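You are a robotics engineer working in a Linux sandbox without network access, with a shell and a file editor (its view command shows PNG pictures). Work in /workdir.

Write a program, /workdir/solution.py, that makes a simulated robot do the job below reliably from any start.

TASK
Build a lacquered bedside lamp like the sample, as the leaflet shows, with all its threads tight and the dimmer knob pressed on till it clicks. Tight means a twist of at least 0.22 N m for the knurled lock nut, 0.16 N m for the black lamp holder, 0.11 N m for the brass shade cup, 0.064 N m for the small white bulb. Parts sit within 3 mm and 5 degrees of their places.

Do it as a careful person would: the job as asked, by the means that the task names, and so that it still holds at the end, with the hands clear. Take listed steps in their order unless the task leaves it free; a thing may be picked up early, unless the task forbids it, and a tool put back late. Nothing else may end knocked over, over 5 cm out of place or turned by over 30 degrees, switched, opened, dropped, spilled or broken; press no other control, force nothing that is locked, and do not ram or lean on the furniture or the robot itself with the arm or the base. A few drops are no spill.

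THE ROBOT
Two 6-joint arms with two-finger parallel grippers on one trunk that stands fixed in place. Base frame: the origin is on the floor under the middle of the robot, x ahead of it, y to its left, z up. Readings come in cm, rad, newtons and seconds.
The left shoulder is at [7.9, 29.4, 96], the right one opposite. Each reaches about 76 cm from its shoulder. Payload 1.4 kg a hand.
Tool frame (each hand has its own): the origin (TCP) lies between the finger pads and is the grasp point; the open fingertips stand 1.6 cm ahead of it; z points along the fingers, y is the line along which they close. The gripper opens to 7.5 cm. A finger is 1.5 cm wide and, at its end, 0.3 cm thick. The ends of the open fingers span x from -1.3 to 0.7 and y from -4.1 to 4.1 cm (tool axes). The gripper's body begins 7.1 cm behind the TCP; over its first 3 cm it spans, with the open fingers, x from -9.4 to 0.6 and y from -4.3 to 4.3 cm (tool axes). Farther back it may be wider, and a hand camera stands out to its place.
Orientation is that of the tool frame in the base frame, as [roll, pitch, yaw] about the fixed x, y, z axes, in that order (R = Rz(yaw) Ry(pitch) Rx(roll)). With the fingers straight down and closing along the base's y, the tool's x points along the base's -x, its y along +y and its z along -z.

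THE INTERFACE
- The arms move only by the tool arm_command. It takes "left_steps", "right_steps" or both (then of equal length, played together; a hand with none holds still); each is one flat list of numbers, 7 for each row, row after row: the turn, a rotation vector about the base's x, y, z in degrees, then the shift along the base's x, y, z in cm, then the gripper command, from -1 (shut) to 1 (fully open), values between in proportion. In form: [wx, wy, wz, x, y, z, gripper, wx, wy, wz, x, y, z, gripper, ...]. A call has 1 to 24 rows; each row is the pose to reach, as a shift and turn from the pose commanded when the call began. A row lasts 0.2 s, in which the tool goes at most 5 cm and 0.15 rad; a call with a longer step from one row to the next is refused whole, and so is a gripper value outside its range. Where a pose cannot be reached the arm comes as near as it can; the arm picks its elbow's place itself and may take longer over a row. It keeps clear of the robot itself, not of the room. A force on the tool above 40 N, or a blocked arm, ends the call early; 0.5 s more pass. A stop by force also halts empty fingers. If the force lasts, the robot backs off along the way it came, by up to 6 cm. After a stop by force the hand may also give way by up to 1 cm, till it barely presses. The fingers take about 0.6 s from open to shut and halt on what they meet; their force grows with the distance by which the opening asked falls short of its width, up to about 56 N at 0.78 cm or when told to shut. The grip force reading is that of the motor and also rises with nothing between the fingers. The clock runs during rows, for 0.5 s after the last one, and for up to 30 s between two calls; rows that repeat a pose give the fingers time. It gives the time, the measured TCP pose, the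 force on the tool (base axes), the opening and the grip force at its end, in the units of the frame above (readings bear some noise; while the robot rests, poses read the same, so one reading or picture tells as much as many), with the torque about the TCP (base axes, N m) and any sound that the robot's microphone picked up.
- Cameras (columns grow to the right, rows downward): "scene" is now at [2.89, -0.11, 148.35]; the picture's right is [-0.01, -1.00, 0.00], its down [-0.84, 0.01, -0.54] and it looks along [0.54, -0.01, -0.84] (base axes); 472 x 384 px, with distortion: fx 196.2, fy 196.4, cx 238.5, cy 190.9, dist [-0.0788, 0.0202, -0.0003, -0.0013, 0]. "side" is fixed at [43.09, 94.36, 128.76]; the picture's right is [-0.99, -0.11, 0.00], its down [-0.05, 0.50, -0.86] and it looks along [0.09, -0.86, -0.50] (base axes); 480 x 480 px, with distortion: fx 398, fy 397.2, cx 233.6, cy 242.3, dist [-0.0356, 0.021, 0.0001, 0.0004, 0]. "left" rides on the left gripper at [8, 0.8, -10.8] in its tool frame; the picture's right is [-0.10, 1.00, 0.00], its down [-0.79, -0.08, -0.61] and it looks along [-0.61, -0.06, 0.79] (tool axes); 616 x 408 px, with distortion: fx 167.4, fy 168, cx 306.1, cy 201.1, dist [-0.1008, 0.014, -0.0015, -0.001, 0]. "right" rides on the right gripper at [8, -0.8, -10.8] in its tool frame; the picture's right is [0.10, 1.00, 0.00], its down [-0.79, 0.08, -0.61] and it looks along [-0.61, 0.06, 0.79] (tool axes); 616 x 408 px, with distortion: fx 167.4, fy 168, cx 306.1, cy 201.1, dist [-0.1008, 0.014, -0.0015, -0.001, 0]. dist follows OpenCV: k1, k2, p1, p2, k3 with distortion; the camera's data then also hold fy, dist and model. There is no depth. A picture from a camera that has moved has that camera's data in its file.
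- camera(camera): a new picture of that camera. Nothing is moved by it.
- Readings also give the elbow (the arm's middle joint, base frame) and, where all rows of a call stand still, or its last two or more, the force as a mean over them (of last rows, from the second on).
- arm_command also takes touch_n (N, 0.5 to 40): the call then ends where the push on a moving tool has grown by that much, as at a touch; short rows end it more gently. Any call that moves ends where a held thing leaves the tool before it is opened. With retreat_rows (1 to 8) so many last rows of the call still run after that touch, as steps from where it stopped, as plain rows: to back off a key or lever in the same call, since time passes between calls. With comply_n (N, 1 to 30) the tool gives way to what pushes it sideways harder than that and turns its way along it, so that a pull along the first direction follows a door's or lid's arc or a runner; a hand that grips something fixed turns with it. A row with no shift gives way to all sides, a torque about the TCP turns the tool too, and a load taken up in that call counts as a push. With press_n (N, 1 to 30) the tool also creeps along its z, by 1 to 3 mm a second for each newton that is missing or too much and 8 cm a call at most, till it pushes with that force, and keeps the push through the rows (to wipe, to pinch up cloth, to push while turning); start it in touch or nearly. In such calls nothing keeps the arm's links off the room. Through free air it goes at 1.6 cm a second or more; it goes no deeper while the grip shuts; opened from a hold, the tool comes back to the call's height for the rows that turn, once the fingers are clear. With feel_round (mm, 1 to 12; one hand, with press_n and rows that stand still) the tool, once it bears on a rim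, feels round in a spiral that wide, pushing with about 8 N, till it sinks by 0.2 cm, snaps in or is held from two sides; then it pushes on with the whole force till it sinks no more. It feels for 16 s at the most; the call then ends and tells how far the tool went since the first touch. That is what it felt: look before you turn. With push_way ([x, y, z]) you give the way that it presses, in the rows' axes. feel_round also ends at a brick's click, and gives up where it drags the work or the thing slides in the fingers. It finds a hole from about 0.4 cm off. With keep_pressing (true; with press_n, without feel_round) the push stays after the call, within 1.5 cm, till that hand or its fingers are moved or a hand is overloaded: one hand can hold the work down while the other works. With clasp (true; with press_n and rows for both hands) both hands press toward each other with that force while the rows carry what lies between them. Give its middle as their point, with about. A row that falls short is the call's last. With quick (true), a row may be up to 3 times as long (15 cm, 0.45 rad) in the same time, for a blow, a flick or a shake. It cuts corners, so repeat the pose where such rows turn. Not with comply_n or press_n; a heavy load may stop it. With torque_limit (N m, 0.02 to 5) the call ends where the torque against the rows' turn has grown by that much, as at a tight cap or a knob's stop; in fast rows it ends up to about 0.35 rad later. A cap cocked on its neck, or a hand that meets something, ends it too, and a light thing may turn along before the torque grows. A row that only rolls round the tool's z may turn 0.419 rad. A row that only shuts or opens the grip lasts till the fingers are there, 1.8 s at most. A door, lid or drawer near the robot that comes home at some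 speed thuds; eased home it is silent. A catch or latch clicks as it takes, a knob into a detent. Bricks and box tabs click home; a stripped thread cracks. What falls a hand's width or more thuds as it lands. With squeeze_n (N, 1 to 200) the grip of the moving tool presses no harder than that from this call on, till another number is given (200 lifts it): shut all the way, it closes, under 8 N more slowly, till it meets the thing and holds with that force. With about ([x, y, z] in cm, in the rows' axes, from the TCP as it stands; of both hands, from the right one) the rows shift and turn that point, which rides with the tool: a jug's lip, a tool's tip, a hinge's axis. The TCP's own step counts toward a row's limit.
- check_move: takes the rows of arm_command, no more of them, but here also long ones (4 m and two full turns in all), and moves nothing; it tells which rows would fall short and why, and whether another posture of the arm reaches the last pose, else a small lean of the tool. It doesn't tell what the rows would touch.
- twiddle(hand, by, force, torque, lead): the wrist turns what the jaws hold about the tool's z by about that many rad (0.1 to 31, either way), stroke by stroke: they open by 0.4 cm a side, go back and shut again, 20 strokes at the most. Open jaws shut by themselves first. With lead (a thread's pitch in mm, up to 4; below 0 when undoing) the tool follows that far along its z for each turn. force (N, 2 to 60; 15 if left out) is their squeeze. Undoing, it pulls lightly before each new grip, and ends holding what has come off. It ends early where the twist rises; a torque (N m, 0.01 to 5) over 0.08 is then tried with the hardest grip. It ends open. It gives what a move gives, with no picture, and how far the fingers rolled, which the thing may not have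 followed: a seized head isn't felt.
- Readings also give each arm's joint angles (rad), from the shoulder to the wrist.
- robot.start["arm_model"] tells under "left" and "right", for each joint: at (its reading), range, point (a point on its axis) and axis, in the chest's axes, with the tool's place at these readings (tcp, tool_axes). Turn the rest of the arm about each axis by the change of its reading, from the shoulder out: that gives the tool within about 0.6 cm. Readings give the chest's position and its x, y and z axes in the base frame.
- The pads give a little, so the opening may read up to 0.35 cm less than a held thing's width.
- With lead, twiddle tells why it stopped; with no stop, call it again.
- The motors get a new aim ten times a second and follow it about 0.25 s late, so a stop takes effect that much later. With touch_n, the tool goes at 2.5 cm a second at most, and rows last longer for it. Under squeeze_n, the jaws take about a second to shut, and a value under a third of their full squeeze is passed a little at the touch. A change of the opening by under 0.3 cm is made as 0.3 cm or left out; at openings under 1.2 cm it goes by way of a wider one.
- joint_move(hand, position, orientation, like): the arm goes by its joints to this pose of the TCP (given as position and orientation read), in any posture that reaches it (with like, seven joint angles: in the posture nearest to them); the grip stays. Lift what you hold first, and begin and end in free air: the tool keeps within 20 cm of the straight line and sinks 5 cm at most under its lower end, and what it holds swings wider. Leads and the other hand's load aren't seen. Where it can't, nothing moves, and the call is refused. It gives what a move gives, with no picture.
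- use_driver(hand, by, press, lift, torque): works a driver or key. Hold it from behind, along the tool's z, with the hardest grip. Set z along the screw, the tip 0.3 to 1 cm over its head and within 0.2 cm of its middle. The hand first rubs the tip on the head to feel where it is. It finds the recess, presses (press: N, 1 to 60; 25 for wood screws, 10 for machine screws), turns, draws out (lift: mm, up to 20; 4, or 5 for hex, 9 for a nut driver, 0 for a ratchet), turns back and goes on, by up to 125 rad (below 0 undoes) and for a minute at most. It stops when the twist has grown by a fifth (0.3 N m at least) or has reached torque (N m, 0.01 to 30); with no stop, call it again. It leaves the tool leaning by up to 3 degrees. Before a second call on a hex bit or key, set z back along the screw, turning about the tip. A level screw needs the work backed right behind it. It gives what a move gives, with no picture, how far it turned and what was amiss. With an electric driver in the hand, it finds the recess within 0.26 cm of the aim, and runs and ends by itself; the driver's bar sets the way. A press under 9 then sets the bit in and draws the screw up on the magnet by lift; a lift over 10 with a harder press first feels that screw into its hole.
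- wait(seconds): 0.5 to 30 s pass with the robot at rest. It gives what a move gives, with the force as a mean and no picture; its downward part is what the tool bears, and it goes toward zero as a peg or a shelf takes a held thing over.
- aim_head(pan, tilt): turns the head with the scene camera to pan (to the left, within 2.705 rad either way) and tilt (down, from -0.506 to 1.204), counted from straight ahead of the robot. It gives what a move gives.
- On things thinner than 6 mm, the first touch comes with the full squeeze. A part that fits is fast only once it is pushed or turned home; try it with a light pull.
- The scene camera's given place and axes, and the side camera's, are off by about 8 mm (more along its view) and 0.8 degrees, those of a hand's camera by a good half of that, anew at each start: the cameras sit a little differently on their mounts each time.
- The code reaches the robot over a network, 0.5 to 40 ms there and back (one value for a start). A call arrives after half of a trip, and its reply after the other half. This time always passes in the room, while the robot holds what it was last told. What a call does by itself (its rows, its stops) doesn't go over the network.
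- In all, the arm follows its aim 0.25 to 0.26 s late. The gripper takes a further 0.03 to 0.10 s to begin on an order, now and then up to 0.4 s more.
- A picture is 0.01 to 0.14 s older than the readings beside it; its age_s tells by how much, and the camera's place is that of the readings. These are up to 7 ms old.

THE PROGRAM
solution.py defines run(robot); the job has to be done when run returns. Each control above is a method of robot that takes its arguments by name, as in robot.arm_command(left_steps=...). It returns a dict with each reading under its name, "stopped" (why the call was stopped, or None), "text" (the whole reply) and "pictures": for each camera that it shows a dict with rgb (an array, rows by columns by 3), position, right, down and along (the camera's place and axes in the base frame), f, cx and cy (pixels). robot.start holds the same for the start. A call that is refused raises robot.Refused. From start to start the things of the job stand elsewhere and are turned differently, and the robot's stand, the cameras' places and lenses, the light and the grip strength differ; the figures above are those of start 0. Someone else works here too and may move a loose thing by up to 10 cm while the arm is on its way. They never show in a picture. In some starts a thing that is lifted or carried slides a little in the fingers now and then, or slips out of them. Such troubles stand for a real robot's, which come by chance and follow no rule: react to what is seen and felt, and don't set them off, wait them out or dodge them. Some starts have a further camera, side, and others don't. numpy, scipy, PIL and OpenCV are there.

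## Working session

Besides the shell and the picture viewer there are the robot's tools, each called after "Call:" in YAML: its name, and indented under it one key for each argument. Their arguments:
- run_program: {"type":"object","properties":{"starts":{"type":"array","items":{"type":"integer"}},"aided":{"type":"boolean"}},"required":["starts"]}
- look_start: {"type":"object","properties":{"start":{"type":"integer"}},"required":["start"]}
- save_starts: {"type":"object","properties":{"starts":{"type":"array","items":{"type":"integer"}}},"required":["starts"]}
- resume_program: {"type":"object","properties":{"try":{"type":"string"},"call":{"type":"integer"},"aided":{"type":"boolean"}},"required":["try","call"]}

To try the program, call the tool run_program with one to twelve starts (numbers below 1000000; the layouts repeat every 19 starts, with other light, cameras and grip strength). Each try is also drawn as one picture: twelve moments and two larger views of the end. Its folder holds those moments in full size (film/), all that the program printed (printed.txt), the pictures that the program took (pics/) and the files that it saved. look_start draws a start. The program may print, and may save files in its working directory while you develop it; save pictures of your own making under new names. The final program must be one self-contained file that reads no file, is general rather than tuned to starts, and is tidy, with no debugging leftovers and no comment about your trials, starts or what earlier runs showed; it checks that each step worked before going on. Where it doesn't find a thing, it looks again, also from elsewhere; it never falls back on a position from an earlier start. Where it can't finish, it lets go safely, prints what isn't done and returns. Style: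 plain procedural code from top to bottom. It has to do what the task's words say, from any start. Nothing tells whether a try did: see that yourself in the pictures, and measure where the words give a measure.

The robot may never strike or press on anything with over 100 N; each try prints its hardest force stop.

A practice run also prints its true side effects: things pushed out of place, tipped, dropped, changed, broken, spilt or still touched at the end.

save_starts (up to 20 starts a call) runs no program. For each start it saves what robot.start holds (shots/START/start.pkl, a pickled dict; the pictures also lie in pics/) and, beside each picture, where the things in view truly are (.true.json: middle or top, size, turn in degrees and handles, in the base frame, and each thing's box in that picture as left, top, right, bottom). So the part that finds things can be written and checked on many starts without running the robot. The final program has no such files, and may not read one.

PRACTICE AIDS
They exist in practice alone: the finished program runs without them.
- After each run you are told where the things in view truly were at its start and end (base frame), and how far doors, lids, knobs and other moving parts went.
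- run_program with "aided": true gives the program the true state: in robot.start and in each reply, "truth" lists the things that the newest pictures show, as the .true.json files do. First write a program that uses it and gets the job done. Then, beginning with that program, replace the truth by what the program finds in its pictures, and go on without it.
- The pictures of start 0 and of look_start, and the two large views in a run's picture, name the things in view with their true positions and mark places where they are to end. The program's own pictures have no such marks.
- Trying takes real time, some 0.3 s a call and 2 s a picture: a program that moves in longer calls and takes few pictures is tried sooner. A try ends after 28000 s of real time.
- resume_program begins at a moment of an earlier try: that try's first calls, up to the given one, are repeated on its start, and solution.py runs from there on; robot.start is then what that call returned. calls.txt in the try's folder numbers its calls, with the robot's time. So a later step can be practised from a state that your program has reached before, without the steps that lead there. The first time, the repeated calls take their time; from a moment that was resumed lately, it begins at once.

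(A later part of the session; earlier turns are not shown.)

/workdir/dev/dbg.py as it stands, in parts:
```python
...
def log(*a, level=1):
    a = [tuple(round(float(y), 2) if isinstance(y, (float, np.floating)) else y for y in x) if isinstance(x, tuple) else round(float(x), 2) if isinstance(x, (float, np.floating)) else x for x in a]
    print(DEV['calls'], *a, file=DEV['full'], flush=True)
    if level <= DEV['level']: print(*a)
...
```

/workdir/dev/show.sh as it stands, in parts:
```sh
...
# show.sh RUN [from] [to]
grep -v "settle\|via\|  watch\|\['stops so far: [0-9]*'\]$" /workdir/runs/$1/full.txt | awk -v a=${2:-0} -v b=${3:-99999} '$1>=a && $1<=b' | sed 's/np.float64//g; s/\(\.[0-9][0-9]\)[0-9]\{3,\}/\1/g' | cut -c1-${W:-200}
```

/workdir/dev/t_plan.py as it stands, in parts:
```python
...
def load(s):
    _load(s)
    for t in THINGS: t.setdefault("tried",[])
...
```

```bash
cd /workdir; awk '$1>=47 && $1<=369' runs/036_start224/full.txt | grep -v -E "settle|follow|absent" | sed -E 's/np.float64//g' | cut -c1-170 | awk '{print}' | grep -v -E "stroke" | head -120
```

```text
47   over (0.61, 21) (0.77, 19) (0.36, 16) (0.9, 35) [-0.02  0.03  0.07  0.    0.   -0.  ] [55.14  9.43] 0.2 [ 0. -0.]
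51   sunk [0.01 0.03 0.37] 25.47 
52   rest [0.02 0.04 0.09] [ 0.02 -0.02] 26.29 
57   pulled 0.04
58   after pull 
62     lamp (0.88, 32) [55.12  9.44] [-0.03 -0.05  0.08]
67     lamp (0.88, 32) [55.1   9.44] [-0.04 -0.01  0.12]
72     lamp (0.93, 33) [54.91  9.26] [-0.05 -0.09  0.14]
77     lamp (0.92, 33) [54.6   9.03] [-0.04 -0.06  0.05]
82     lamp (0.89, 33) [54.26  8.78] [-0.07 -0.11  0.09]
87     lamp (0.92, 34) [53.98  8.61] [-0.02 -0.1   0.14]
92     lamp (0.91, 34) [53.7   8.34] [-0.01 -0.09  0.14]
97     lamp (0.92, 32) [53.3   8.06] [-0.05 -0.1   0.1 ]
102     lamp (0.94, 31) [52.99  7.84] [-0.05 -0.06  0.12]
107     lamp (0.94, 31) [52.75  7.67] [-0.06 -0.06  0.13]
112     lamp (0.93, 31) [52.46  7.44] [-0.06 -0.08  0.04]
121    free [0.12 0.1  0.1  0.09 0.13 0.09 0.08 0.08 0.13]
123     lamp (0.94, 31) [52.44  7.49] [-0.03 -0.13  0.11]
125    bears [0. 0. 0.] [1.2, -0.3, -0.2] 2.98 41.0
137    forces [-0.28 -1.76 -0.38] [5.48 2.06 0.46] [0.32 0.68 0.01] 2.98
138    tight holder 11 1101 57 6 [ 0.04 -0.01  0.03  0.03  0.03 -0.    0.11  0.14  0.2   0.27  0.29  0.34]  
141   pick cup 12 right 52 -0.0 7.4 1.66 [ 38.67 -34.67  74.  ] [-0. -0.  1.]
141     via [ 50.86 -22.6   86.36]
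144   hover (0.63, 36) 0.43 0.0 [-0.2   0.04] 1.0
146   low (0.68, 36) [-0.21  0.07]
149   gripped 5.75 36.7 [1.11 0.   1.57] [-0.79  0.   -0.62]
151   lifted (0.67, 19) 5.75 [ 0.    0.02 -0.   -0.    0.    0.  ]
152     via [ 57.49  -1.87 106.74]
154     watch 12 15 2.99
159   over (0.55, 27) (0.8, 33) (0.57, 29) None [-0.07  0.02  0.11 -0.    0.01  0.  ] [52.49  7.4 ] 0.18 [0.02 0.01]
168   sunk [ 0.02 -0.03  0.07] 35.77 
169   sunk [-0.   -0.07  0.06] 36.38 
169   sunk [-0.   -0.07  0.06] 36.38 
170   sunk [-0.02 -0.08  0.06] 34.99 
170   sunk [-0.02 -0.08  0.06] 34.99 
171   pulled 1.3
171     watch 12 15 3.02
174   over (0.57, 27) (0.8, 33) (0.55, 28) None [-0.08  0.04  0.18 -0.    0.01  0.  ] [52.51  7.41] 0.11 [0.02 0.01]
184   sunk [0.1  0.04 1.18] 20.63 
185   rest [ 0.13  0.05 -0.09] [0.06 0.05] 31.46 
190   pulled 1.32
191   after pull 
192     watch 12 15 2.9
197   over (0.61, 27) (0.79, 33) (0.54, 30) None [-0.03  0.01  0.06 -0.   -0.01  0.  ] [52.49  7.4 ] 0.31 [0.01 0.  ]
204   sunk [ 0.04 -0.01  0.8 ] 22.47 
206   rest [-0.08  0.15  0.07] [0.01 0.01] 27.94 
211   pulled 0.28
212   after pull 
216     lamp (0.87, 32) [52.46  7.43] [-0.02  0.   -0.19]
221     lamp (0.86, 32) [52.47  7.31] [-0.17  0.04 -0.19]
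226     lamp (0.87, 31) [52.55  7.07] [-0.18  0.05 -0.2 ]
231     lamp (0.88, 31) [52.61  6.84] [-0.23  0.06 -0.26]
236     lamp (0.87, 31) [52.69  6.54] [-0.15  0.02 -0.2 ]
241     lamp (0.9, 31) [52.79  6.12] [-0.16  0.08 -0.18]
246     lamp (0.86, 31) [52.87  5.62] [-0.16  0.04 -0.16]
251     lamp (0.92, 31) [52.93  5.25] [-0.14  0.05 -0.22]
256     lamp (0.91, 31) [53.03  4.95] [-0.18  0.03 -0.19]
261     lamp (0.91, 31) [53.12  4.53] [-0.18  0.04 -0.21]
266     lamp (0.9, 29) [53.19  4.19] [-0.11  0.01 -0.28]
275    free [0.1  0.07 0.04 0.01 0.1  0.11 0.1  0.12 0.17]
277     lamp (0.92, 29) [53.2   4.15] [-0.14 -0.01 -0.27]
279    bears [0. 0. 0.] [1.4, 1.1, 0.1] 5.58 19.6
295    forces [ 1.24 -1.3  -0.39] [5.52 4.46 1.77] [-0.46  0.53 -0.08] 5.58
296    tight cup 12 1104 60 15 [ 0.06 -0.    0.01  0.04  0.03  0.07  0.11  0.11  0.15  0.16  0.18  0.2   0.23  0.21  0.31  0.33]  
299   pick bulb 13 right 59 10.77 5.47 24.71 [45.26 -1.99 75.3 ] [0.96 0.28 0.  ]
299     via [44.38  1.98 90.8 ]
301   bulb 2.17 [48.43 -1.08 75.3 ] (array([48.72, -1.  , 75.3 ]), 16.0) [-10.54 -11.26   4.64]
303   low None [0. 0.]
304     down [-0.23 -0.13 -0.48] [-0.72  5.57 -2.24 15.5  -0.73 -0.93] 2.09
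305     down [-0.24 -0.07 -0.33] [-0.26  1.41 -2.65 19.4  -3.04 -2.04] 2.09
306     down [-0.29 -0.09 -0.27] [ 0.29 -1.16  1.86 15.19 -1.73 -1.72] 2.08
307     down [-0.18 -0.05 -0.12] [-0.22 -1.88  2.05  8.45 -1.91 -1.28] 2.08
311   width 2.17
343   pick shade 14 left 52 0.0 6.7 0.3 [70.07 10.46 74.  ] [-0.  0.  1.]
346   hover (0.63, 36) 0.44 0.0 [ 0.03 -0.04] 1.0
348   low (0.49, 36) [-0.   -0.03]
359   gripped 5.05 25.9 [3.21 0.   3.43] [-0.79  0.   -0.61]
361   lifted (0.63, 22) 5.05 [ 0.05 -0.02  0.01 -0.   -0.    0.  ]
361     via [ 73.44  20.64 107.89]
364     watch 12 15 2.82
369   over (0.49, 16) None (0.46, 17) (0.88, 32) [ 0.01 -0.05  0.05 -0.    0.01  0.  ] [53.23  4.06] 0.1 [ 0.01 -0.  ]
```

```bash
cd /workdir; cat > /tmp/a.py <<'E'
import pickle,numpy as np
np.set_printoptions(precision=3,suppress=True,linewidth=220)
L=pickle.load(open('runs/036_start215/log.pkl','rb'))
J=[0,1,3,4,5,6]
for n,name,kw,r,cmd in L:
    if 670<=n<=700 and name!='camera':
        print(n,name,list(kw)[:2],r['t'],r['right_position'],np.array(r['right_joint angles']),(cmd['right']*1).round(3),r['right_force'],r['stopped'])
E
python3 /tmp/a.py; ls runs/036_start215/o068*
```

```text
670 arm_command ['right_steps'] 1200.2 [30.46, -14.45, 79.55] [ 0.213  0.222  0.     2.677 -0.241  0.721 -0.986] [ 0.212  0.231  2.678 -0.239  0.722 -0.985] [-1.3, -0.1, 0.8] None
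671 arm_command ['right_steps', 'squeeze_n'] 1201.7 [30.46, -14.45, 79.56] [ 0.213  0.222  0.     2.677 -0.241  0.721 -0.986] [ 0.211  0.223  2.678 -0.242  0.72  -0.987] [-1.0, 0.0, 0.7] None
672 arm_command ['right_steps'] 1203.7 [30.37, -15.28, 83.5] [ 0.182  0.031  0.     2.623  0.044  0.714 -1.033] [ 0.211  0.223  2.678 -0.242  0.72  -0.987] [0.0, 1.7, -4.2] None
674 arm_command ['right_steps'] 1209.5 [42.82, 1.74, 104.76] [0.728 0.14  0.    1.695 0.312 1.627 0.017] [ 0.172  0.011  2.606  0.059  0.696 -1.047] [2.8, -4.4, 2.4] None
675 arm_command ['right_steps'] 1211.5 [43.14, 2.43, 103.97] [0.744 0.141 0.    1.758 0.204 1.67  0.077] [0.754 0.159 1.707 0.299 1.574 0.051] [3.7, -3.9, 5.2] None
676 arm_command ['left_steps'] 1215.0 [43.15, 2.48, 103.98] [0.745 0.141 0.    1.758 0.201 1.67  0.077] [0.774 0.165 1.779 0.222 1.611 0.101] [3.7, -4.5, 5.6] None
677 arm_command ['left_steps'] 1215.8 [43.16, 2.48, 103.99] [0.745 0.141 0.    1.759 0.201 1.67  0.077] [0.774 0.165 1.779 0.222 1.611 0.101] [2.8, -4.2, 3.9] None
678 arm_command ['right_steps'] 1216.5 [43.64, 1.96, 104.16] [0.742 0.14  0.    1.758 0.197 1.703 0.073] [0.774 0.165 1.779 0.222 1.611 0.101] [3.1, -0.4, 0.8] None
681 arm_command ['right_steps'] 1218.8 [43.42, 2.13, 103.66] [0.768 0.155 0.    1.749 0.215 1.784 0.143] [0.745 0.142 1.758 0.2   1.672 0.077] [-0.2, -7.1, -1.8] None
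682 arm_command ['right_steps'] 1219.5 [43.97, 1.4, 103.76] [0.759 0.154 0.    1.749 0.215 1.812 0.14 ] [0.801 0.172 1.736 0.269 1.729 0.172] [0.8, 0.0, 2.0] None
685 arm_command ['right_steps'] 1221.7 [43.21, 2.11, 103.6] [0.801 0.168 0.    1.726 0.251 1.895 0.234] [0.769 0.155 1.748 0.215 1.786 0.145] [-0.5, -7.2, -0.5] None
686 arm_command ['right_steps'] 1222.5 [43.73, 1.29, 103.68] [0.791 0.166 0.    1.726 0.255 1.925 0.23 ] [0.833 0.189 1.711 0.296 1.838 0.262] [1.0, -0.9, 1.3] None
689 arm_command ['right_steps'] 1224.8 [43.01, 2.08, 103.53] [0.831 0.188 0.    1.693 0.3   2.005 0.326] [0.801 0.168 1.725 0.251 1.897 0.233] [-0.7, -8.1, -1.2] None
690 arm_command ['right_steps'] 1225.5 [43.56, 1.22, 103.61] [0.82  0.188 0.    1.691 0.305 2.033 0.323] [0.864 0.21  1.678 0.338 1.945 0.357] [-1.8, -4.0, -1.3] None
693 arm_command ['right_steps'] 1228.0 [42.43, 2.74, 103.46] [0.864 0.222 0.    1.632 0.379 2.077 0.435] [0.831 0.188 1.693 0.299 2.004 0.325] [0.0, -7.9, -1.7] None
694 arm_command ['right_steps'] 1228.8 [42.78, 2.03, 103.57] [0.86  0.222 0.    1.632 0.384 2.11  0.433] [0.891 0.241 1.629 0.397 2.017 0.456] [-0.3, -4.3, -0.5] None
697 arm_command ['right_steps'] 1230.6 [44.22, 1.98, 102.41] [0.852 0.274 0.    1.616 0.351 2.157 0.433] [0.864 0.223 1.631 0.382 2.079 0.435] [-2.9, -5.8, 1.1] None
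698 arm_command ['right_steps'] 1233.9 [44.24, 1.98, 102.42] [0.85  0.274 0.    1.618 0.349 2.155 0.433] [0.86  0.298 1.631 0.387 2.111 0.434] [0.4, -2.6, 3.2] None
699 arm_command ['right_steps'] 1237.3 [44.25, 1.99, 102.4] [0.85  0.274 0.    1.618 0.349 2.155 0.433] [0.86  0.298 1.631 0.387 2.111 0.434] [0.4, -1.5, 3.5] None
700 arm_command ['right_steps'] 1238.8 [44.27, 1.65, 104.09] [0.848 0.243 0.    1.613 0.351 2.164 0.431] [0.86  0.298 1.631 0.387 2.111 0.434] [3.6, 4.1, 1.5] None
runs/036_start215/o0680l.jpg
runs/036_start215/o0680r.jpg
runs/036_start215/o0684l.jpg
runs/036_start215/o0684r.jpg
runs/036_start215/o0688l.jpg
runs/036_start215/o0688r.jpg
```

```bash
cd /workdir; awk '$1>=560 && $1<=662' runs/036_start215/full.txt | grep -v -E "settle|follow|absent" | sed -E 's/np.float64//g' | cut -c1-200 | tail -50; for s in 243 262 281 209 210 211 213 215 217 221 227; do echo == $s; grep -h STAT runs/036_start$s/full.txt | sed -E 's/^[0-9]+ STAT //; s/\[ */[/g; s/ +/ /g' | cut -c1-260; done
```

```text
560   over (0.31, 38) (0.85, 35) (0.22, 39) None [-0.18  0.2   0.   -0.    0.04  0.03] [41.24  2.98] 0.22 [0.02 0.02]
567 STAT 1 [0.07 0.06 0.39] [0.12 0.01 0.39] [0.23 0.03 0.33] [-0.18  0.2   0.   -0.    0.04  0.03]
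568   pulled 1.55
568     watch 10 15 2.45
571   over (0.47, 39) (0.85, 35) (0.25, 38) None [-0.17  0.2  -0.04 -0.    0.04  0.03] [41.26  2.96] 0.13 [0.02 0.01]
579 STAT 2 [0.12 0.01 0.14] [0.2  0.05 0.34] [0.24 0.01 0.31] [-0.17  0.2  -0.04 -0.    0.04  0.03]
580   pulled 1.6
582     watch 10 15 2.43
585   over (0.35, 40) (0.85, 35) (0.24, 39) None [-0.19  0.21 -0.12 -0.    0.05  0.03] [41.26  2.96] 0.35 [0.01 0.  ]
589   sunk [-0.03 -0.13  0.08] 24.92 
590   sunk [-0.1  -0.22  0.06] 20.49 
590   sunk [-0.1  -0.22  0.06] 20.49 
591   sunk [-0.12 -0.26  0.06] 18.17 
591   sunk [-0.12 -0.26  0.06] 18.17 
592   pulled 1.37
592     watch 10 15 2.48
595   over (0.32, 39) (0.83, 35) (0.22, 38) None [-0.14  0.22 -0.16 -0.    0.05  0.03] [41.26  2.96] 0.21 [-0.01 -0.01]
597   sunk [ 0.04 -0.19  0.4 ] 19.11 
598   rest [-0.03 -0.27 -0.22] [0.02 0.01] 21.67 
599   rest [-0.14 -0.33 -0.23] [0.01 0.01] 21.66 
600   rest [-0.16 -0.4  -0.23] [0.01 0.01] 24.03 
605   pulled 1.56
606   after pull 
608     watch 10 15 2.57
613   over (0.34, 35) (0.82, 35) (0.24, 28) None [ 0.1   0.   -0.03 -0.    0.01  0.  ] [41.25  2.96] 0.18 [0.02 0.01]
616   sunk [-0.02 -0.1   0.26] 22.69 
617   sunk [ 0.04 -0.25  0.48] 16.1 
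618   rest [ 0.07 -0.33 -0.12] [0.02 0.01] 23.01 
619   rest [ 0.03 -0.3  -0.13] [0.02 0.01] 24.05 
620   rest [-0.02 -0.35 -0.14] [0.02 0.01] 21.49 
625   pulled 1.74
626   after pull 
628     watch 10 15 2.5
633   over (0.37, 36) (0.84, 35) (0.42, 32) None [ 0.14 -0.03 -0.08 -0.    0.03  0.  ] [41.27  2.95] 0.24 [0.03 0.02]
638   sunk [-0.03 -0.05  0.59] 14.83 
639   rest [-0.05 -0.11 -0.01] [0.03 0.03] 19.71 
644   pulled 1.73
645   after pull 
647     watch 10 15 2.54
652   over (0.4, 35) (0.83, 35) (0.5, 29) None [ 0.04 -0.02 -0.08 -0.    0.02  0.  ] [41.27  2.95] 0.21 [0.02 0.02]
655   sunk [ 0.01 -0.03  0.64] 17.08 
656   rest [ 0.01 -0.07  0.06] [0.03 0.02] 19.89 
661   pulled 1.71
662   after pull 
662   pick shade 14 right 52 48.0 6.7 1.2 [ 29.72 -14.05  74.  ] [-0. -0.  1.]
662     via [ 47.24  -9.79 109.18]
== 243
0 [-0. 0.04 0.3 ] [0.01 0.01 0.33] [0.01 -0.07 0.33] [0. -0.25 0.31] [0.01 -0.32 0.31] [0.03 -0.19 0.29] [0.04 -0.03 0.31] [0.04 0.24 0.31] [0.02 0.29 0.29] [0.03 0.19 0.28] [-0.06 -0.06 -0.06 0.01 0.03 -0.02]
1 [-0.09 -0.1 0.64] [-0.03 -0.02 -0.05 0.01 0.03 -0.02]
== 262
0 [0.02 -0.01 0.3 ] [0.04 -0.23 0.43] [0.04 -0.23 0.43] [0.02 -0.24 0.43] [0.03 -0.35 0.44] [0.02 -0.08 0.43] [0.02 0.03 0.43] [0.04 0.14 0.4 ] [0.04 0.18 0.4 ] [0.03 0.1 0.42] [0. -0.07 0.06 0.01 0.02 -0.05]
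1 [0.03 -0.03 0.25] [0.14 -0.14 0.29] [0.15 -0.1 0.29] [-0.09 -0.1 0.07 0.01 0.02 -0.05]
2 [0.08 -0.04 0.26] [0.14 -0.1 0.31] [0.17 -0.07 0.3 ] [-0.12 -0.1 0.04 0.01 0.02 -0.05]
0 [-0.06 -0.03 0.32] [-0.05 -0.17 0.39] [-0.02 -0.33 0.72] [-0.17 -0.1 0.05 0.01 0.02 -0.05]
1 [0.03 0.15 0.2 ] [0.09 0.08 0.28] [0.11 0.1 0.28] [-0.2 -0.1 0.04 0.01 0.02 -0.05]
2 [0.1 0.11 0.25] [0.13 0.06 0.26] [0.17 0.08 0.25] [-0.22 -0.11 0.03 0.01 0.02 -0.05]
0 [0.11 0.03 0.14] [0.13 -0.05 0.17] [0.13 -0.09 0.17] [0.14 -0.22 0.23] [0.14 -0.26 0.22] [0.14 -0.01 0.18] [0.11 0.09 0.19] [0.08 0.18 0.19] [0.08 0.22 0.19] [0.1 0.1 0.2] [-0.27 -0.12 -0.01 0.01 0.03 -0.05]
1 [-0.03 -0.01 0.32] [-0.03 -0.07 0.65] [-0.22 -0.11 -0.02 0.01 0.03 -0.05]
2 [0.02 0. 0.28] [0.07 -0.07 0.27] [0.09 -0.03 0.27] [-0.24 -0.12 -0.05 0.02 0.03 -0.05]
0 [0.05 0.07 0.22] [0.06 -0.09 0.29] [0.06 -0.12 0.3 ] [0.08 -0.21 0.32] [0.08 -0.26 0.32] [0.07 -0.02 0.3 ] [0.05 0.07 0.31] [0.05 0.18 0.33] [0.05 0.24 0.35] [0.04 0.09 0.33] [-0.23 -0.13 -0.02 0.02 0.03 -0.05]
1 [0.04 0.07 0.49] [0.02 -0.06 0.79] [-0.24 -0.14 -0.02 0.02 0.03 -0.05]
2 [-0.02 0.13 0.44] [0.01 -0.02 0.76] [-0.23 -0.14 -0.02 0.02 0.03 -0.05]
== 281
0 [-0.06 0.08 0.2 ] [-0.05 -0.04 0.21] [-0.05 -0.25 0.22] [-0.04 -0.24 0.23] [-0.03 -0.38 0.23] [-0.03 -0.1 0.21] [-0.03 0.2 0.21] [0. 0.21 0.2 ] [-0. 0.27 0.22] [-0.01 0.22 0.23] [0. 0.06 0.13 0. 0. -0.01]
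1 [-0. 0.03 0.16] [0.02 0.03 0.16] [0.04 0.05 0.14] [-0.01 0.1 0.12 0. 0.01 -0.01]
2 [0.02 -0.08 0.13] [0.15 -0.11 0.1 ] [0.24 -0.07 0.08] [-0.01 0.11 0.12 0. 0.01 -0. ]
0 [0.04 -0.04 0.41] [0.04 -0.06 0.42] [0.04 -0.08 0.41] [0.04 -0.13 0.41] [0.04 -0.26 0.42] [0.06 -0.08 0.41] [0.08 0.07 0.4 ] [0.09 0.14 0.4 ] [0.07 0.32 0.42] [0.07 0.22 0.43] [-0.05 0.12 0.09 0. 0.01 -0. ]
== 209
0 [0.09 -0.03 0.06] [0.09 -0.07 0.07] [0.09 -0.14 0.07] [0.09 -0.15 0.07] [0.09 -0.17 0.07] [0.12 -0.02 0.03] [0.12 0.05 0.03] [0.1 0.16 0.06] [0.11 0.22 0.03] [0.1 0.16 0.05] [0.06 -0.06 0.01 0. 0.03 -0.02]
1 [0.06 -0.03 0.06] [0.1 -0.01 0.03] [0.1 -0.06 0.04] [0.04 -0.09 0.01 0.01 0.03 -0.03]
2 [0.04 -0.05 0.05] [0.2 -0.03 -0.07] [0.34 -0.01 -0.11] [0.04 -0.12 -0.03 0.01 0.04 -0.03]
0 [-0.03 -0.01 0.1 ] [-0.03 -0.1 0.13] [-0.01 -0.15 0.09] [-0.03 -0.18 0.13] [-0.03 -0.23 0.14] [0.02 -0.06 0.08] [0.02 0.07 0.08] [0.01 0.17 0.08] [0. 0.24 0.07] [0.02 0.15 0.06] [0.03 -0.16 -0.07 0.01 0.05 -0.03]
1 [0.06 0.05 -0.02] [0.15 0.08 0.01] [0.17 0.07 -0. ] [-0. -0.17 -0.01 0.01 0.05 -0.03]
2 [0.08 -0.05 0.12] [0.15 -0.04 0.03] [0.17 -0.12 0.08] [0.07 -0.16 -0.07 0.01 0.05 -0.03]
0 [-0.02 -0.05 0.08] [0.02 -0.16 0.12] [0.02 -0.16 0.14] [0.03 -0.2 0.14] [0.05 -0.26 0.16] [0.02 -0.05 0.15] [0. 0.03 0.14] [0.02 0.12 0.12] [0.01 0.2 0.15] [0.02 0.1 0.13] [0.06 -0.17 -0.13 0.01 0.06 -0.03]
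1 [-0. -0.05 0.11] [0.1 -0.04 0.12] [0.14 -0.06 0.08] [0.07 -0.17 -0.16 0.01 0.06 -0.03]
2 [0.02 -0.05 0.12] [0.14 -0.08 0.07] [0.18 -0.11 0.07] [0.04 -0.15 -0.14 0.01 0.07 -0.03]
0 [-0.03 -0.05 0.1 ] [-0.02 -0.2 0.19] [0.03 -0.43 0.46] [0.04 -0.46 0.46] [0.04 -0.43 0.47] [0.03 -0.2 0.44] [0.02 -0.11 0.45] [-0.03 0.03 0.46] [-0.04 0.06 0.48] [0. -0.02 0.46] [0.07 -0.16 -0.22 0.01 0.07 -0.03]
== 210
0 [-0.09 -0.09 0.17] [-0.09 -0.14 0.18] [-0.1 -0.13 0.19] [-0.1 -0.14 0.19] [-0.09 -0.27 0.18] [-0.09 -0.06 0.47] [-0.09 -0.02 0.49] [-0.08 0.09 0.5 ] [-0.08 0.25 0.5 ] [-0.08 0.18 0.51] [-0.06 -0.03 0. 0. 0.04 -0.01]
1 [0. 0.01 0.17] [0.01 -0.03 0.16] [0.05 -0.02 0.14] [-0.08 -0.03 0.1 0. 0.03 -0.01]
2 [0.05 0.01 0.13] [0.15 -0.06 0.06] [0.21 0.01 0.04] [-0.11 -0.03 0.06 0. 0.03 -0.01]
0 [0.03 -0.11 0.46] [0.03 -0.13 0.47] [0.04 -0.12 0.47] [0.04 -0.16 0.48] [0.04 -0.21 0.48] [0.04 -0.22 0.49] [0.04 0.07 0.48] [0.04 0.11 0.49] [0.04 0.2 0.49] [0.05 0.13 0.47] [-0.11 -0.02 0.04 0. 0.03 -0.01]
1 [0.09 -0.01 0.15] [0.15 -0.02 0.11] [0.16 0.02 0.1 ] [-0.07 -0.01 0.07 0. 0.03 -0.01]
2 [0.02 0.04 0.2 ] [0.08 0.03 0.16] [0.12 -0. 0.13] [-0.08 -0.03 0.08 0. 0.02 -0.01]
0 [0.05 0.1 0.21] [0.07 -0.04 0.5 ] [0.06 -0.05 0.51] [0.08 -0.05 0.51] [0.07 -0.3 0.52] [0.09 -0.11 0.48] [0.06 0.03 0.53] [-0.1 -0.02 0.11 0. 0.02 -0.01]
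== 211
0 [0.04 -0.07 0.17] [0.07 -0.13 0.17] [0.08 -0.15 0.17] [0.09 -0.21 0.16] [0.08 -0.36 0.15] [0.11 -0.02 0.12] [0.09 0.06 0.13] [0.12 0.07 0.11] [0.11 0.22 0.11] [0.11 0.13 0.12] [-0.03 0. -0.06 -0. 0.03 -0.01]
1 [0.08 -0.04 0.14] [0.18 -0.07 0.08] [0.2 -0.14 0.07] [-0.03 0.11 -0.14 -0. 0.04 0.01]
2 [-0.03 0.02 0.58] [-0.04 0.16 -0.19 -0. 0.06 0.02]
== 213
0 [-0.03 0.06 0.15] [-0.03 0.04 0.16] [-0.07 -0.14 0.21] [-0.04 -0.12 0.22] [-0.04 -0.29 0.21] [-0.01 0.06 0.19] [-0.02 0.2 0.19] [-0. 0.25 0.18] [-0.01 0.36 0.19] [-0. 0.22 0.18] [-0.01 0.03 0. -0. 0.04 0.01]
1 [-0.04 0.07 0.26] [0.02 0.05 0.24] [0.04 0.09 0.22] [0.04 0.04 0.03 -0. 0.04 0.01]
2 [-0.02 0.08 0.21] [0. 0.02 0.25] [0.05 -0.05 0.18] [0.06 0.03 -0.02 -0. 0.04 0.01]
0 [-0.1 0.05 0.56] [0.06 0.08 -0.03 -0. 0.05 0.01]
1 [-0.01 0.04 0.19] [0.03 -0. 0.17] [0.06 -0.02 0.18] [0.05 0.09 -0.03 0. 0.05 0.02]
2 [0.11 0.03 0.1 ] [0.18 0.03 0.11] [0.26 -0. 0.09] [0.05 0.11 -0.05 0. 0.05 0.02]
0 [0.03 0.04 0.22] [0.04 0.04 0.22] [0.04 0.03 0.23] [0.05 -0.07 0.23] [0.01 -0.21 0.27] [0.05 0.05 0.24] [0.05 0.14 0.24] [0.04 0.35 0.25] [0.04 0.43 0.26] [0.06 0.37 0.23] [0.05 0.12 -0.09 0. 0.05 0.02]
1 [-0.05 -0.01 0.54] [0.05 0.11 -0.07 0.01 0.05 0.02]
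2 [0.08 0.03 0.13] [0.33 -0.06 0.08] [0.38 0.07 0.08] [0.09 0.1 -0.09 0.01 0.06 0.02]
0 [0.04 0.05 0.15] [0.06 0.02 0.15] [0.06 -0.05 0.15] [0.07 -0.17 0.14] [0.08 -0.2 0.15] [0.1 0. 0.13] [0.08 0.06 0.14] [0.08 0.24 0.14] [0.09 0.31 0.13] [0.06 0.2 0.17] [0.06 0.1 -0.11 0.01 0.06 0.02]
1 [0.09 0.04 0.24] [0.14 0.09 0.22] [0.15 0.07 0.24] [0.08 0.09 -0.03 0.01 0.06 0.02]
2 [0.03 -0.11 0.15] [0.15 -0.03 0.12] [0.18 -0.03 0.16] [0.07 0.1 -0.13 0.01 0.06 0.03]
== 215
0 [0.05 -0.03 0.17] [0.05 -0.02 0.17] [0.06 -0.15 0.16] [0.06 -0.22 0.18] [0.1 -0.19 0.19] [0.1 -0.06 0.16] [0.12 -0.01 0.15] [0.14 0.17 0.12] [0.16 0.13 0.13] [0.15 0.15 0.15] [-0.19 0.08 0.28 -0. 0.01 0.02]
1 [0.03 -0.01 0.18] [0.23 -0.09 0.13] [0.22 -0.09 0.12] [-0.14 0.08 0.19 -0. 0.02 0.01]
2 [0.06 0.01 0.49] [0.11 -0.05 0.46] [0.13 -0.06 0.46] [-0.16 0.08 0.16 -0. 0.02 0.01]
0 [-0.04 -0.02 0.46] [-0.05 -0.05 0.48] [-0.04 -0.09 0.48] [-0.02 -0.2 0.48] [0.01 -0.23 0.47] [0.02 -0.09 0.45] [0.03 0.04 0.44] [0.02 0.08 0.44] [0.01 0.16 0.46] [0.01 0.09 0.47] [-0.2 0.08 0.17 -0. 0.03 0.01]
1 [0.19 0.03 0.05] [0.29 0.01 0.01] [0.32 0.04 0.01] [-0.23 0.16 0.2 -0. 0.02 0.02]
2 [0.15 -0.07 0.05] [0.45 -0.02 0.03] [0.46 -0.01 0.3 ] [-0.24 0.2 0.18 -0.01 0.03 0.03]
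0 [0.22 -0.04 0.08] [0.21 -0.06 0.09] [0.21 -0.1 0.1 ] [0.22 -0.11 0.09] [0.23 -0.23 0.08] [0.26 0.16 0.2 ] [0.27 0.15 0.2 ] [0.27 0.26 0.21] [0.27 0.32 0.2 ] [0.29 0.17 0.23] [-0.21 0.22 0.19 -0.01 0.03 0.03]
1 [0.26 0.12 0.19] [0.3 0.1 0.37] [0.3 0.09 0.36] [-0.21 0.23 0.19 -0.01 0.03 0.03]
2 [0.22 -0.06 0.19] [0.35 0.06 0.4 ] [0.34 0.02 0.42] [-0.11 0.21 0.1 -0. 0.03 0.03]
0 [0.1 0.02 0.29] [0.1 0.04 0.38] [0.1 0.01 0.41] [0.09 -0.04 0.42] [0.09 -0.07 0.43] [0.11 0.07 0.4 ] [0.12 0.15 0.4 ] [0.13 0.3 0.41] [0.12 0.36 0.41] [0.11 0.29 0.43] [-0.12 0.2 0.02 -0. 0.03 0.03]
1 [0.07 0.06 0.39] [0.12 0.01 0.39] [0.23 0.03 0.33] [-0.18 0.2 0. -0. 0.04 0.03]
2 [0.12 0.01 0.14] [0.2 0.05 0.34] [0.24 0.01 0.31] [-0.17 0.2 -0.04 -0. 0.04 0.03]
== 217
0 [-0. -0.13 0.16] [0.01 -0.17 0.16] [0.03 -0.2 0.16] [0.05 -0.19 0.19] [0.05 -0.33 0.19] [0.07 -0.22 0.16] [0.07 -0.16 0.16] [0.09 0.15 0.14] [0.09 0.11 0.14] [0.08 0.15 0.15] [-0.09 0.04 0.07 -0.01 0.02 0.01]
1 [0.1 0.04 0.27] [0.13 0.03 0.26] [0.19 0.04 0.25] [-0.09 0.04 0.1 -0.01 0.03 0.01]
2 [0. 0.03 0.23] [-0. -0.02 0.58] [-0.08 0.09 0.07 -0.01 0.04 0.02]
0 [0.15 0.11 0.16] [0.16 0.1 0.16] [0.15 0.07 0.15] [0.17 -0.03 0.13] [0.17 -0.12 0.12] [0.19 -0.04 0.09] [0.2 0.25 0.09] [0.19 0.34 0.12] [0.2 0.43 0.11] [0.21 0.39 0.1 ] [-0.09 0.12 0.09 -0. 0.05 0.03]
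1 [0. -0.02 0.6 ] [-0.06 0.13 0.12 -0. 0.05 0.03]
2 [0.12 -0.02 0.25] [0.26 -0.06 0.2 ] [0.33 -0.04 0.19] [-0.07 0.14 0.09 -0. 0.05 0.03]
0 [0.09 -0.06 0.28] [0.1 -0.09 0.29] [0.12 -0.11 0.3 ] [0.13 -0.1 0.28] [0.13 -0.25 0.28] [0.14 -0.02 0.54] [-0.05 0.15 0.04 -0. 0.06 0.04]
1 [-0.07 0.04 0.58] [-0.06 0.15 0.06 -0. 0.06 0.04]
2 [-0.01 0.05 0.6 ] [-0.07 0.16 0.1 -0. 0.06 0.04]
0 [-0.04 0.05 0.58] [-0.07 0.18 0.07 -0. 0.06 0.04]
1 [0.04 -0.01 0.22] [0.11 -0.06 0.24] [0.13 -0.01 0.18] [-0.07 0.2 0.05 -0. 0.06 0.04]
2 [0.09 0.13 0.29] [0.24 0.08 0.17] [0.34 0.08 0.18] [-0.06 0.2 0.04 0. 0.06 0.04]
== 221
0 [0.12 0.04 0.08] [0.13 -0.01 0.08] [0.13 -0.09 0.1 ] [0.12 -0.12 0.13] [0.11 -0.27 0.14] [0.14 -0.03 0.09] [0.14 0.05 0.1 ] [0.16 0.35 0.07] [0.16 0.37 0.07] [0.15 0.29 0.08] [-0.07 -0.04 0.03 0. 0.01 -0.02]
1 [0.06 -0.01 0.09] [0.19 -0.03 0.08] [0.23 0.01 0.06] [-0.11 -0.02 0.04 0. 0.01 -0.02]
2 [0.04 -0.11 0.4 ] [0.11 -0.14 0.39] [0.19 -0.19 0.37] [-0.08 -0.02 0.04 0.01 0.02 -0.02]
0 [-0.02 -0.02 0.55] [-0.09 -0.01 -0.05 0.01 0.02 -0.02]
1 [-0.01 0.06 0.2 ] [0.13 0.01 0.23] [0.17 -0.01 0.22] [-0.09 -0.02 -0.02 0. 0.03 -0.02]
2 [0.04 0.05 0.19] [0.17 0.03 0.18] [0.21 0.01 0.15] [-0.11 -0.02 -0.02 0. 0.03 -0.02]
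0 [0.07 0.13 0.18] [0.1 -0.04 0.29] [0.09 -0.11 0.48] [0.09 -0.13 0.48] [0.11 -0.15 0.5 ] [0.11 -0.08 0.5 ] [0.11 0.12 0.49] [0.11 0.15 0.48] [0.1 0.26 0.49] [0.09 0.2 0.51] [-0.12 -0.02 -0.04 0.01 0.03 -0.02]
1 [0.01 0.15 0.19] [0.1 -0.03 0.18] [0.12 -0.01 0.16] [-0.15 -0.03 0.02 0.01 0.03 -0.02]
2 [0.13 0.01 0.16] [0.2 -0.02 0.14] [0.27 -0.03 0.09] [-0.13 -0.03 0. 0.01 0.03 -0.03]
0 [-0.01 0.01 0.19] [0.02 -0.1 0.21] [0.04 -0.12 0.23] [0.05 -0.24 0.25] [0.06 -0.29 0.24] [0.07 0.09 0.21] [0.06 0.16 0.21] [0.06 0.19 0.21] [0.06 0.29 0.21] [0.07 0.19 0.22] [-0.08 -0.03 -0.08 0. 0.03 -0.03]
1 [0.15 0.03 0.27] [0.23 0. 0.23] [0.26 -0.02 0.2 ] [-0.09 -0.02 -0.05 0.01 0.03 -0.03]
2 [0.03 -0.07 0.54] [-0.08 -0.02 -0.1 0.01 0.04 -0.03]
== 227
0 [0.01 0.01 0.11] [0.02 -0.03 0.13] [0.12 -0.06 0.12] [0.12 -0.09 0.11] [0.13 -0.31 0.11] [0.17 -0.04 0.08] [0.18 0.09 0.07] [0.19 0.22 0.08] [0.19 0.29 0.1 ] [0.18 0.23 0.11] [-0.02 0.03 0.03 -0. 0.01 0. ]
1 [0.1 0.01 0.15] [0.18 -0.01 0.11] [0.19 -0.03 0.11] [-0.03 0.07 0. -0. 0.02 0.01]
2 [0.06 -0.04 0.16] [0.17 0.07 0.38] [0.18 -0. 0.37] [-0.01 0.12 -0.08 -0.01 0.03 0.01]
0 [0.04 0.01 0.53] [-0.04 0.12 -0.14 -0.01 0.04 0.01]
1 [0.19 -0.14 0.06] [0.29 -0.13 0.06] [0.32 -0.12 0.06] [-0.1 0.1 -0.03 -0.01 0.04 0.01]
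2 [0.01 0. 0.52] [-0.06 0.14 -0.1 -0.01 0.04 0.01]
0 [0.24 -0.18 0.15] [0.26 -0.17 0.15] [0.28 -0.25 0.14] [0.28 -0.25 0.15] [0.29 -0.39 0.15] [0.3 0.05 0.11] [0.3 0.19 0.15] [0.31 0.14 0.13] [0.31 0.19 0.13] [0.3 0.2 0.13] [-0.07 0.13 -0.04 -0.01 0.04 0.01]
1 [0.33 -0.02 0.15] [0.4 -0.05 0.13] [0.44 -0.05 0.13] [-0.05 0.12 -0.13 -0.01 0.05 0.01]
2 [0.19 -0.1 0.2 ] [0.27 -0.1 0.47] [0.3 0. 0.47] [-0.02 0.14 -0.12 -0.01 0.05 0.01]
0 [0.11 0.01 0.29] [0.11 -0.01 0.3 ] [0.19 -0.23 0.33] [0.19 -0.26 0.33] [0.2 -0.3 0.31] [0.18 0.17 0.34] [0.19 0.23 0.35] [0.22 0.31 0.38] [0.22 0.4 0.38] [0.21 0.24 0.38] [0.02 0.15 -0.12 -0.01 0.05 0.01]
1 [0.04 -0.04 0.12] [0.18 0.08 0.11] [0.2 0.07 0.09] [0.01 -0.01 -0.04 -0. 0.01 0. ]
2 [0.03 -0.04 0.13] [0.19 0.04 0.42] [0.18 -0.05 0.46] [0.01 0.01 -0.14 -0. 0.01 0. ]
```

```bash
cd /workdir && ls src src_run035 && wc -l src/* && cat dev/build.py && diff -r src_run035 src
```

```text
src:
10_motion.py
20_belief.py
30_vision.py
40_moves.py
50_pick.py
60_build.py

src_run035:
10_motion.py
20_belief.py
30_vision.py
40_moves.py
50_pick.py
60_build.py
   121 src/10_motion.py
   249 src/20_belief.py
   562 src/30_vision.py
   327 src/40_moves.py
   474 src/50_pick.py
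   480 src/60_build.py
  2213 total
"""python3 dev/build.py [main.py] : dev build with that main; without: the final build"""
import sys, glob, re
src=''.join(open(f).read() for f in sorted(glob.glob('/workdir/src/*.py')))
if len(sys.argv)>1:
    src+=open('/workdir/dev/dbg.py').read()+'\n'+open(sys.argv[1]).read()
else:
    src=''.join(l for l in src.splitlines(True) if not l.rstrip().endswith('#D'))
compile(src,'solution.py','exec')
open('/workdir/solution.py','w').write(src)
diff -r src_run035/40_moves.py src/40_moves.py
145a146,152
> def arc_up(hand, point):
>     """The way of a point that the shoulder alone lifts by 1 cm."""
>     _, axes, points = chain(hand, ARM[hand]["motor"])
>     way = np.cross(axes[1], point - points[1])
>     return way / way[2]
> 
> 
152a160,165
> 
> 
> def bear_down(hand, weight):
>     """Presses the tool down on what it grips or touches."""
>     if weight:
>         send(hand, ARM[hand]["motor"] + np.outer([0.25, 0.5, 0.75, 1, 1], pushing(hand, -weight * UP)))
diff -r src_run035/50_pick.py src/50_pick.py
82a83,84
> # How far a thing that no hand can well take is drawn back with the fingertips, and how hard they press on it.
> RAKE_STROKE, RAKE_WEIGHT = 4, 4
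88a91,94
> def top_of(thing):
>     return points_of(thing, room_pose(thing)[0])[:, 2].max()
> 
> 
117c123
<     return drawn_up(tool, points_of(thing, room_pose(thing)[0])[:, 2].max() - waist_of(thing)[2] + 3)
---
>     return drawn_up(tool, top_of(thing) - waist_of(thing)[2] + 3)
186,190c192,194
< def grip_cost(thing, cylinders, hand, tilt, heading, opening):
<     """What it costs that an arm is stretched or close to other things in this grip; endless where it cannot be."""
<     tool = grip_pose(thing, tilt, heading)
<     deep_enough = apply(tool, FINGER)[:, 2].min() < waist_of(thing)[2] - 0.1
<     low = posture_for(hand, tool) if deep_enough and within_reach(hand, tool) else None
---
> def access_cost(thing, cylinders, hand, tool, opening):
>     """What it costs that an arm is stretched or close to other things with its tool at a thing; endless where it cannot be."""
>     low = posture_for(hand, tool) if within_reach(hand, tool) else None
199a204,209
> def grip_cost(thing, cylinders, hand, tilt, heading, opening):
>     tool = grip_pose(thing, tilt, heading)
>     deep_enough = apply(tool, FINGER)[:, 2].min() < waist_of(thing)[2] - 0.1
>     return access_cost(thing, cylinders, hand, tool, opening) if deep_enough else np.inf
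> 
> 
282a293,313
> def raking_pose(thing, tilt, heading):
>     """The tool frame in which the shut fingertips are just over the middle of a thing's top."""
>     return hand_pose([*waist_of(thing)[:2], top_of(thing) + 0.25], tilt, heading) @ frame([-0.7, 0, -1.6])
> 
> 
> def plan_rake(thing):
>     """The hand, tilt and heading with which a low thing can best be drawn back over the table, or None."""
>     cylinders = obstacles([thing["name"]])
>     if thing["on"] != "table" or top_of(thing) > TABLE + 2.2:
>         return None
> 
>     def further_cost(hand, tilt, heading):
>         tool, stroke = raking_pose(thing, tilt, heading), -RAKE_STROKE * level_way(heading)
>         if min(room_around(waist_of(thing) + share * stroke, cylinders) for share in (0.4, 0.7, 1)) < radius_of(thing["kind"]):
>             return np.inf
>         return sum(access_cost(thing, cylinders, hand, pose, 0) for pose in (tool, frame(stroke) @ tool))
> 
>     return cheapest([(abs(swing) / 40 + abs(tilt - 45) / 50 + whim(0.4), (hand, tilt, shoulder_bearing(hand, waist_of(thing)) + swing))
>                      for hand in HANDS for swing in range(-60, 61, 12) for tilt in range(20, 64, 2)], further_cost, 20)
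> 
> 
289,292c320
<     arm = ARM[hand]
<     tool, axes, points = chain(hand, arm["motor"])
<     arc = np.cross(axes[1], tool[:3, 3] - points[1])
<     above = frame(0.7 * arc / arc[2]) @ goal
---
>     arm, above = ARM[hand], frame(0.7 * arc_up(hand, goal[:3, 3])) @ goal
295c323
<         if target is not None:
---
>         if target is not None and np.linalg.norm((above - tool_now(hand))[:3, 3]) > 0.17:
398a427,445
> def rake(thing, hand, tilt, heading):
>     """Draws a thing back over the table under the shut fingertips, and looks where it has got to."""
>     STATE["busy"], ARM[hand]["grip"] = hand, -1.0
>     log("  rake", thing["name"], hand, tilt, heading - shoulder_bearing(hand, waist_of(thing)), STATE["cost"], waist_of(thing), level=0)  #D
>     travel(hand, posture_for(hand, hover_pose(thing, raking_pose(thing, tilt, heading))))
>     check_place(hand, thing)
>     tool = raking_pose(thing, tilt, heading)
>     glide(hand, drawn_up(tool, 0.7))
>     come_down(hand, tool)
>     bear_down(hand, RAKE_WEIGHT)
>     log("  bears", (tool_now(hand) - tool)[:3, 3], body_height(tool_now(hand)), STATE["reply"][hand + "_force"])  #D
>     lose(thing)
>     trace(hand, [frame(-share * RAKE_STROKE * level_way(heading)) @ tool for share in eased(14)], RAKE_WEIGHT)
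>     log("  raked", (tool_now(hand) - tool)[:3, 3], body_height(tool_now(hand)), STATE["reply"][hand + "_force"])  #D
>     keep_pictures([photograph(hand)])  #D
>     glide(hand, drawn_up(tool_now(hand), 4))
>     survey()
> 
> 
411c458
<     for _ in range(7):
---
>     for attempt in range(7):
415a463,465
>         if attempt == 0 and (not grip or is_flat(grip_pose(thing, *grip[1:3]))) and (stroke := plan_rake(thing)):
>             rake(thing, *stroke)
>             continue
diff -r src_run035/60_build.py src/60_build.py
52,53c52,53
<     """Brings the held thing upright to just above its rim, by the pictures of both hands."""
<     base = first("base")
---
>     """Brings the held thing upright to where the shoulder can lower it into its rim, by the pictures of both hands."""
>     base, above = first("base"), 0.7 * arc_up(hand, rim_of(thing))
55c55
<         pose, goal = room_pose(thing)[0], rim_of(thing) + 0.7 * UP
---
>         pose, goal = room_pose(thing)[0], rim_of(thing) + above
63c63
<         pose, goal = room_pose(thing)[0], rim_of(thing) + 0.7 * UP + offset
---
>         pose, goal = room_pose(thing)[0], rim_of(thing) + above + offset
285,290d284
< 
< 
< def bear_down(hand, weight):
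<     """Presses down on what the hand grips."""
<     if weight:
<         send(hand, ARM[hand]["motor"] + np.outer([0.25, 0.5, 0.75, 1, 1], pushing(hand, -weight * UP)))
```

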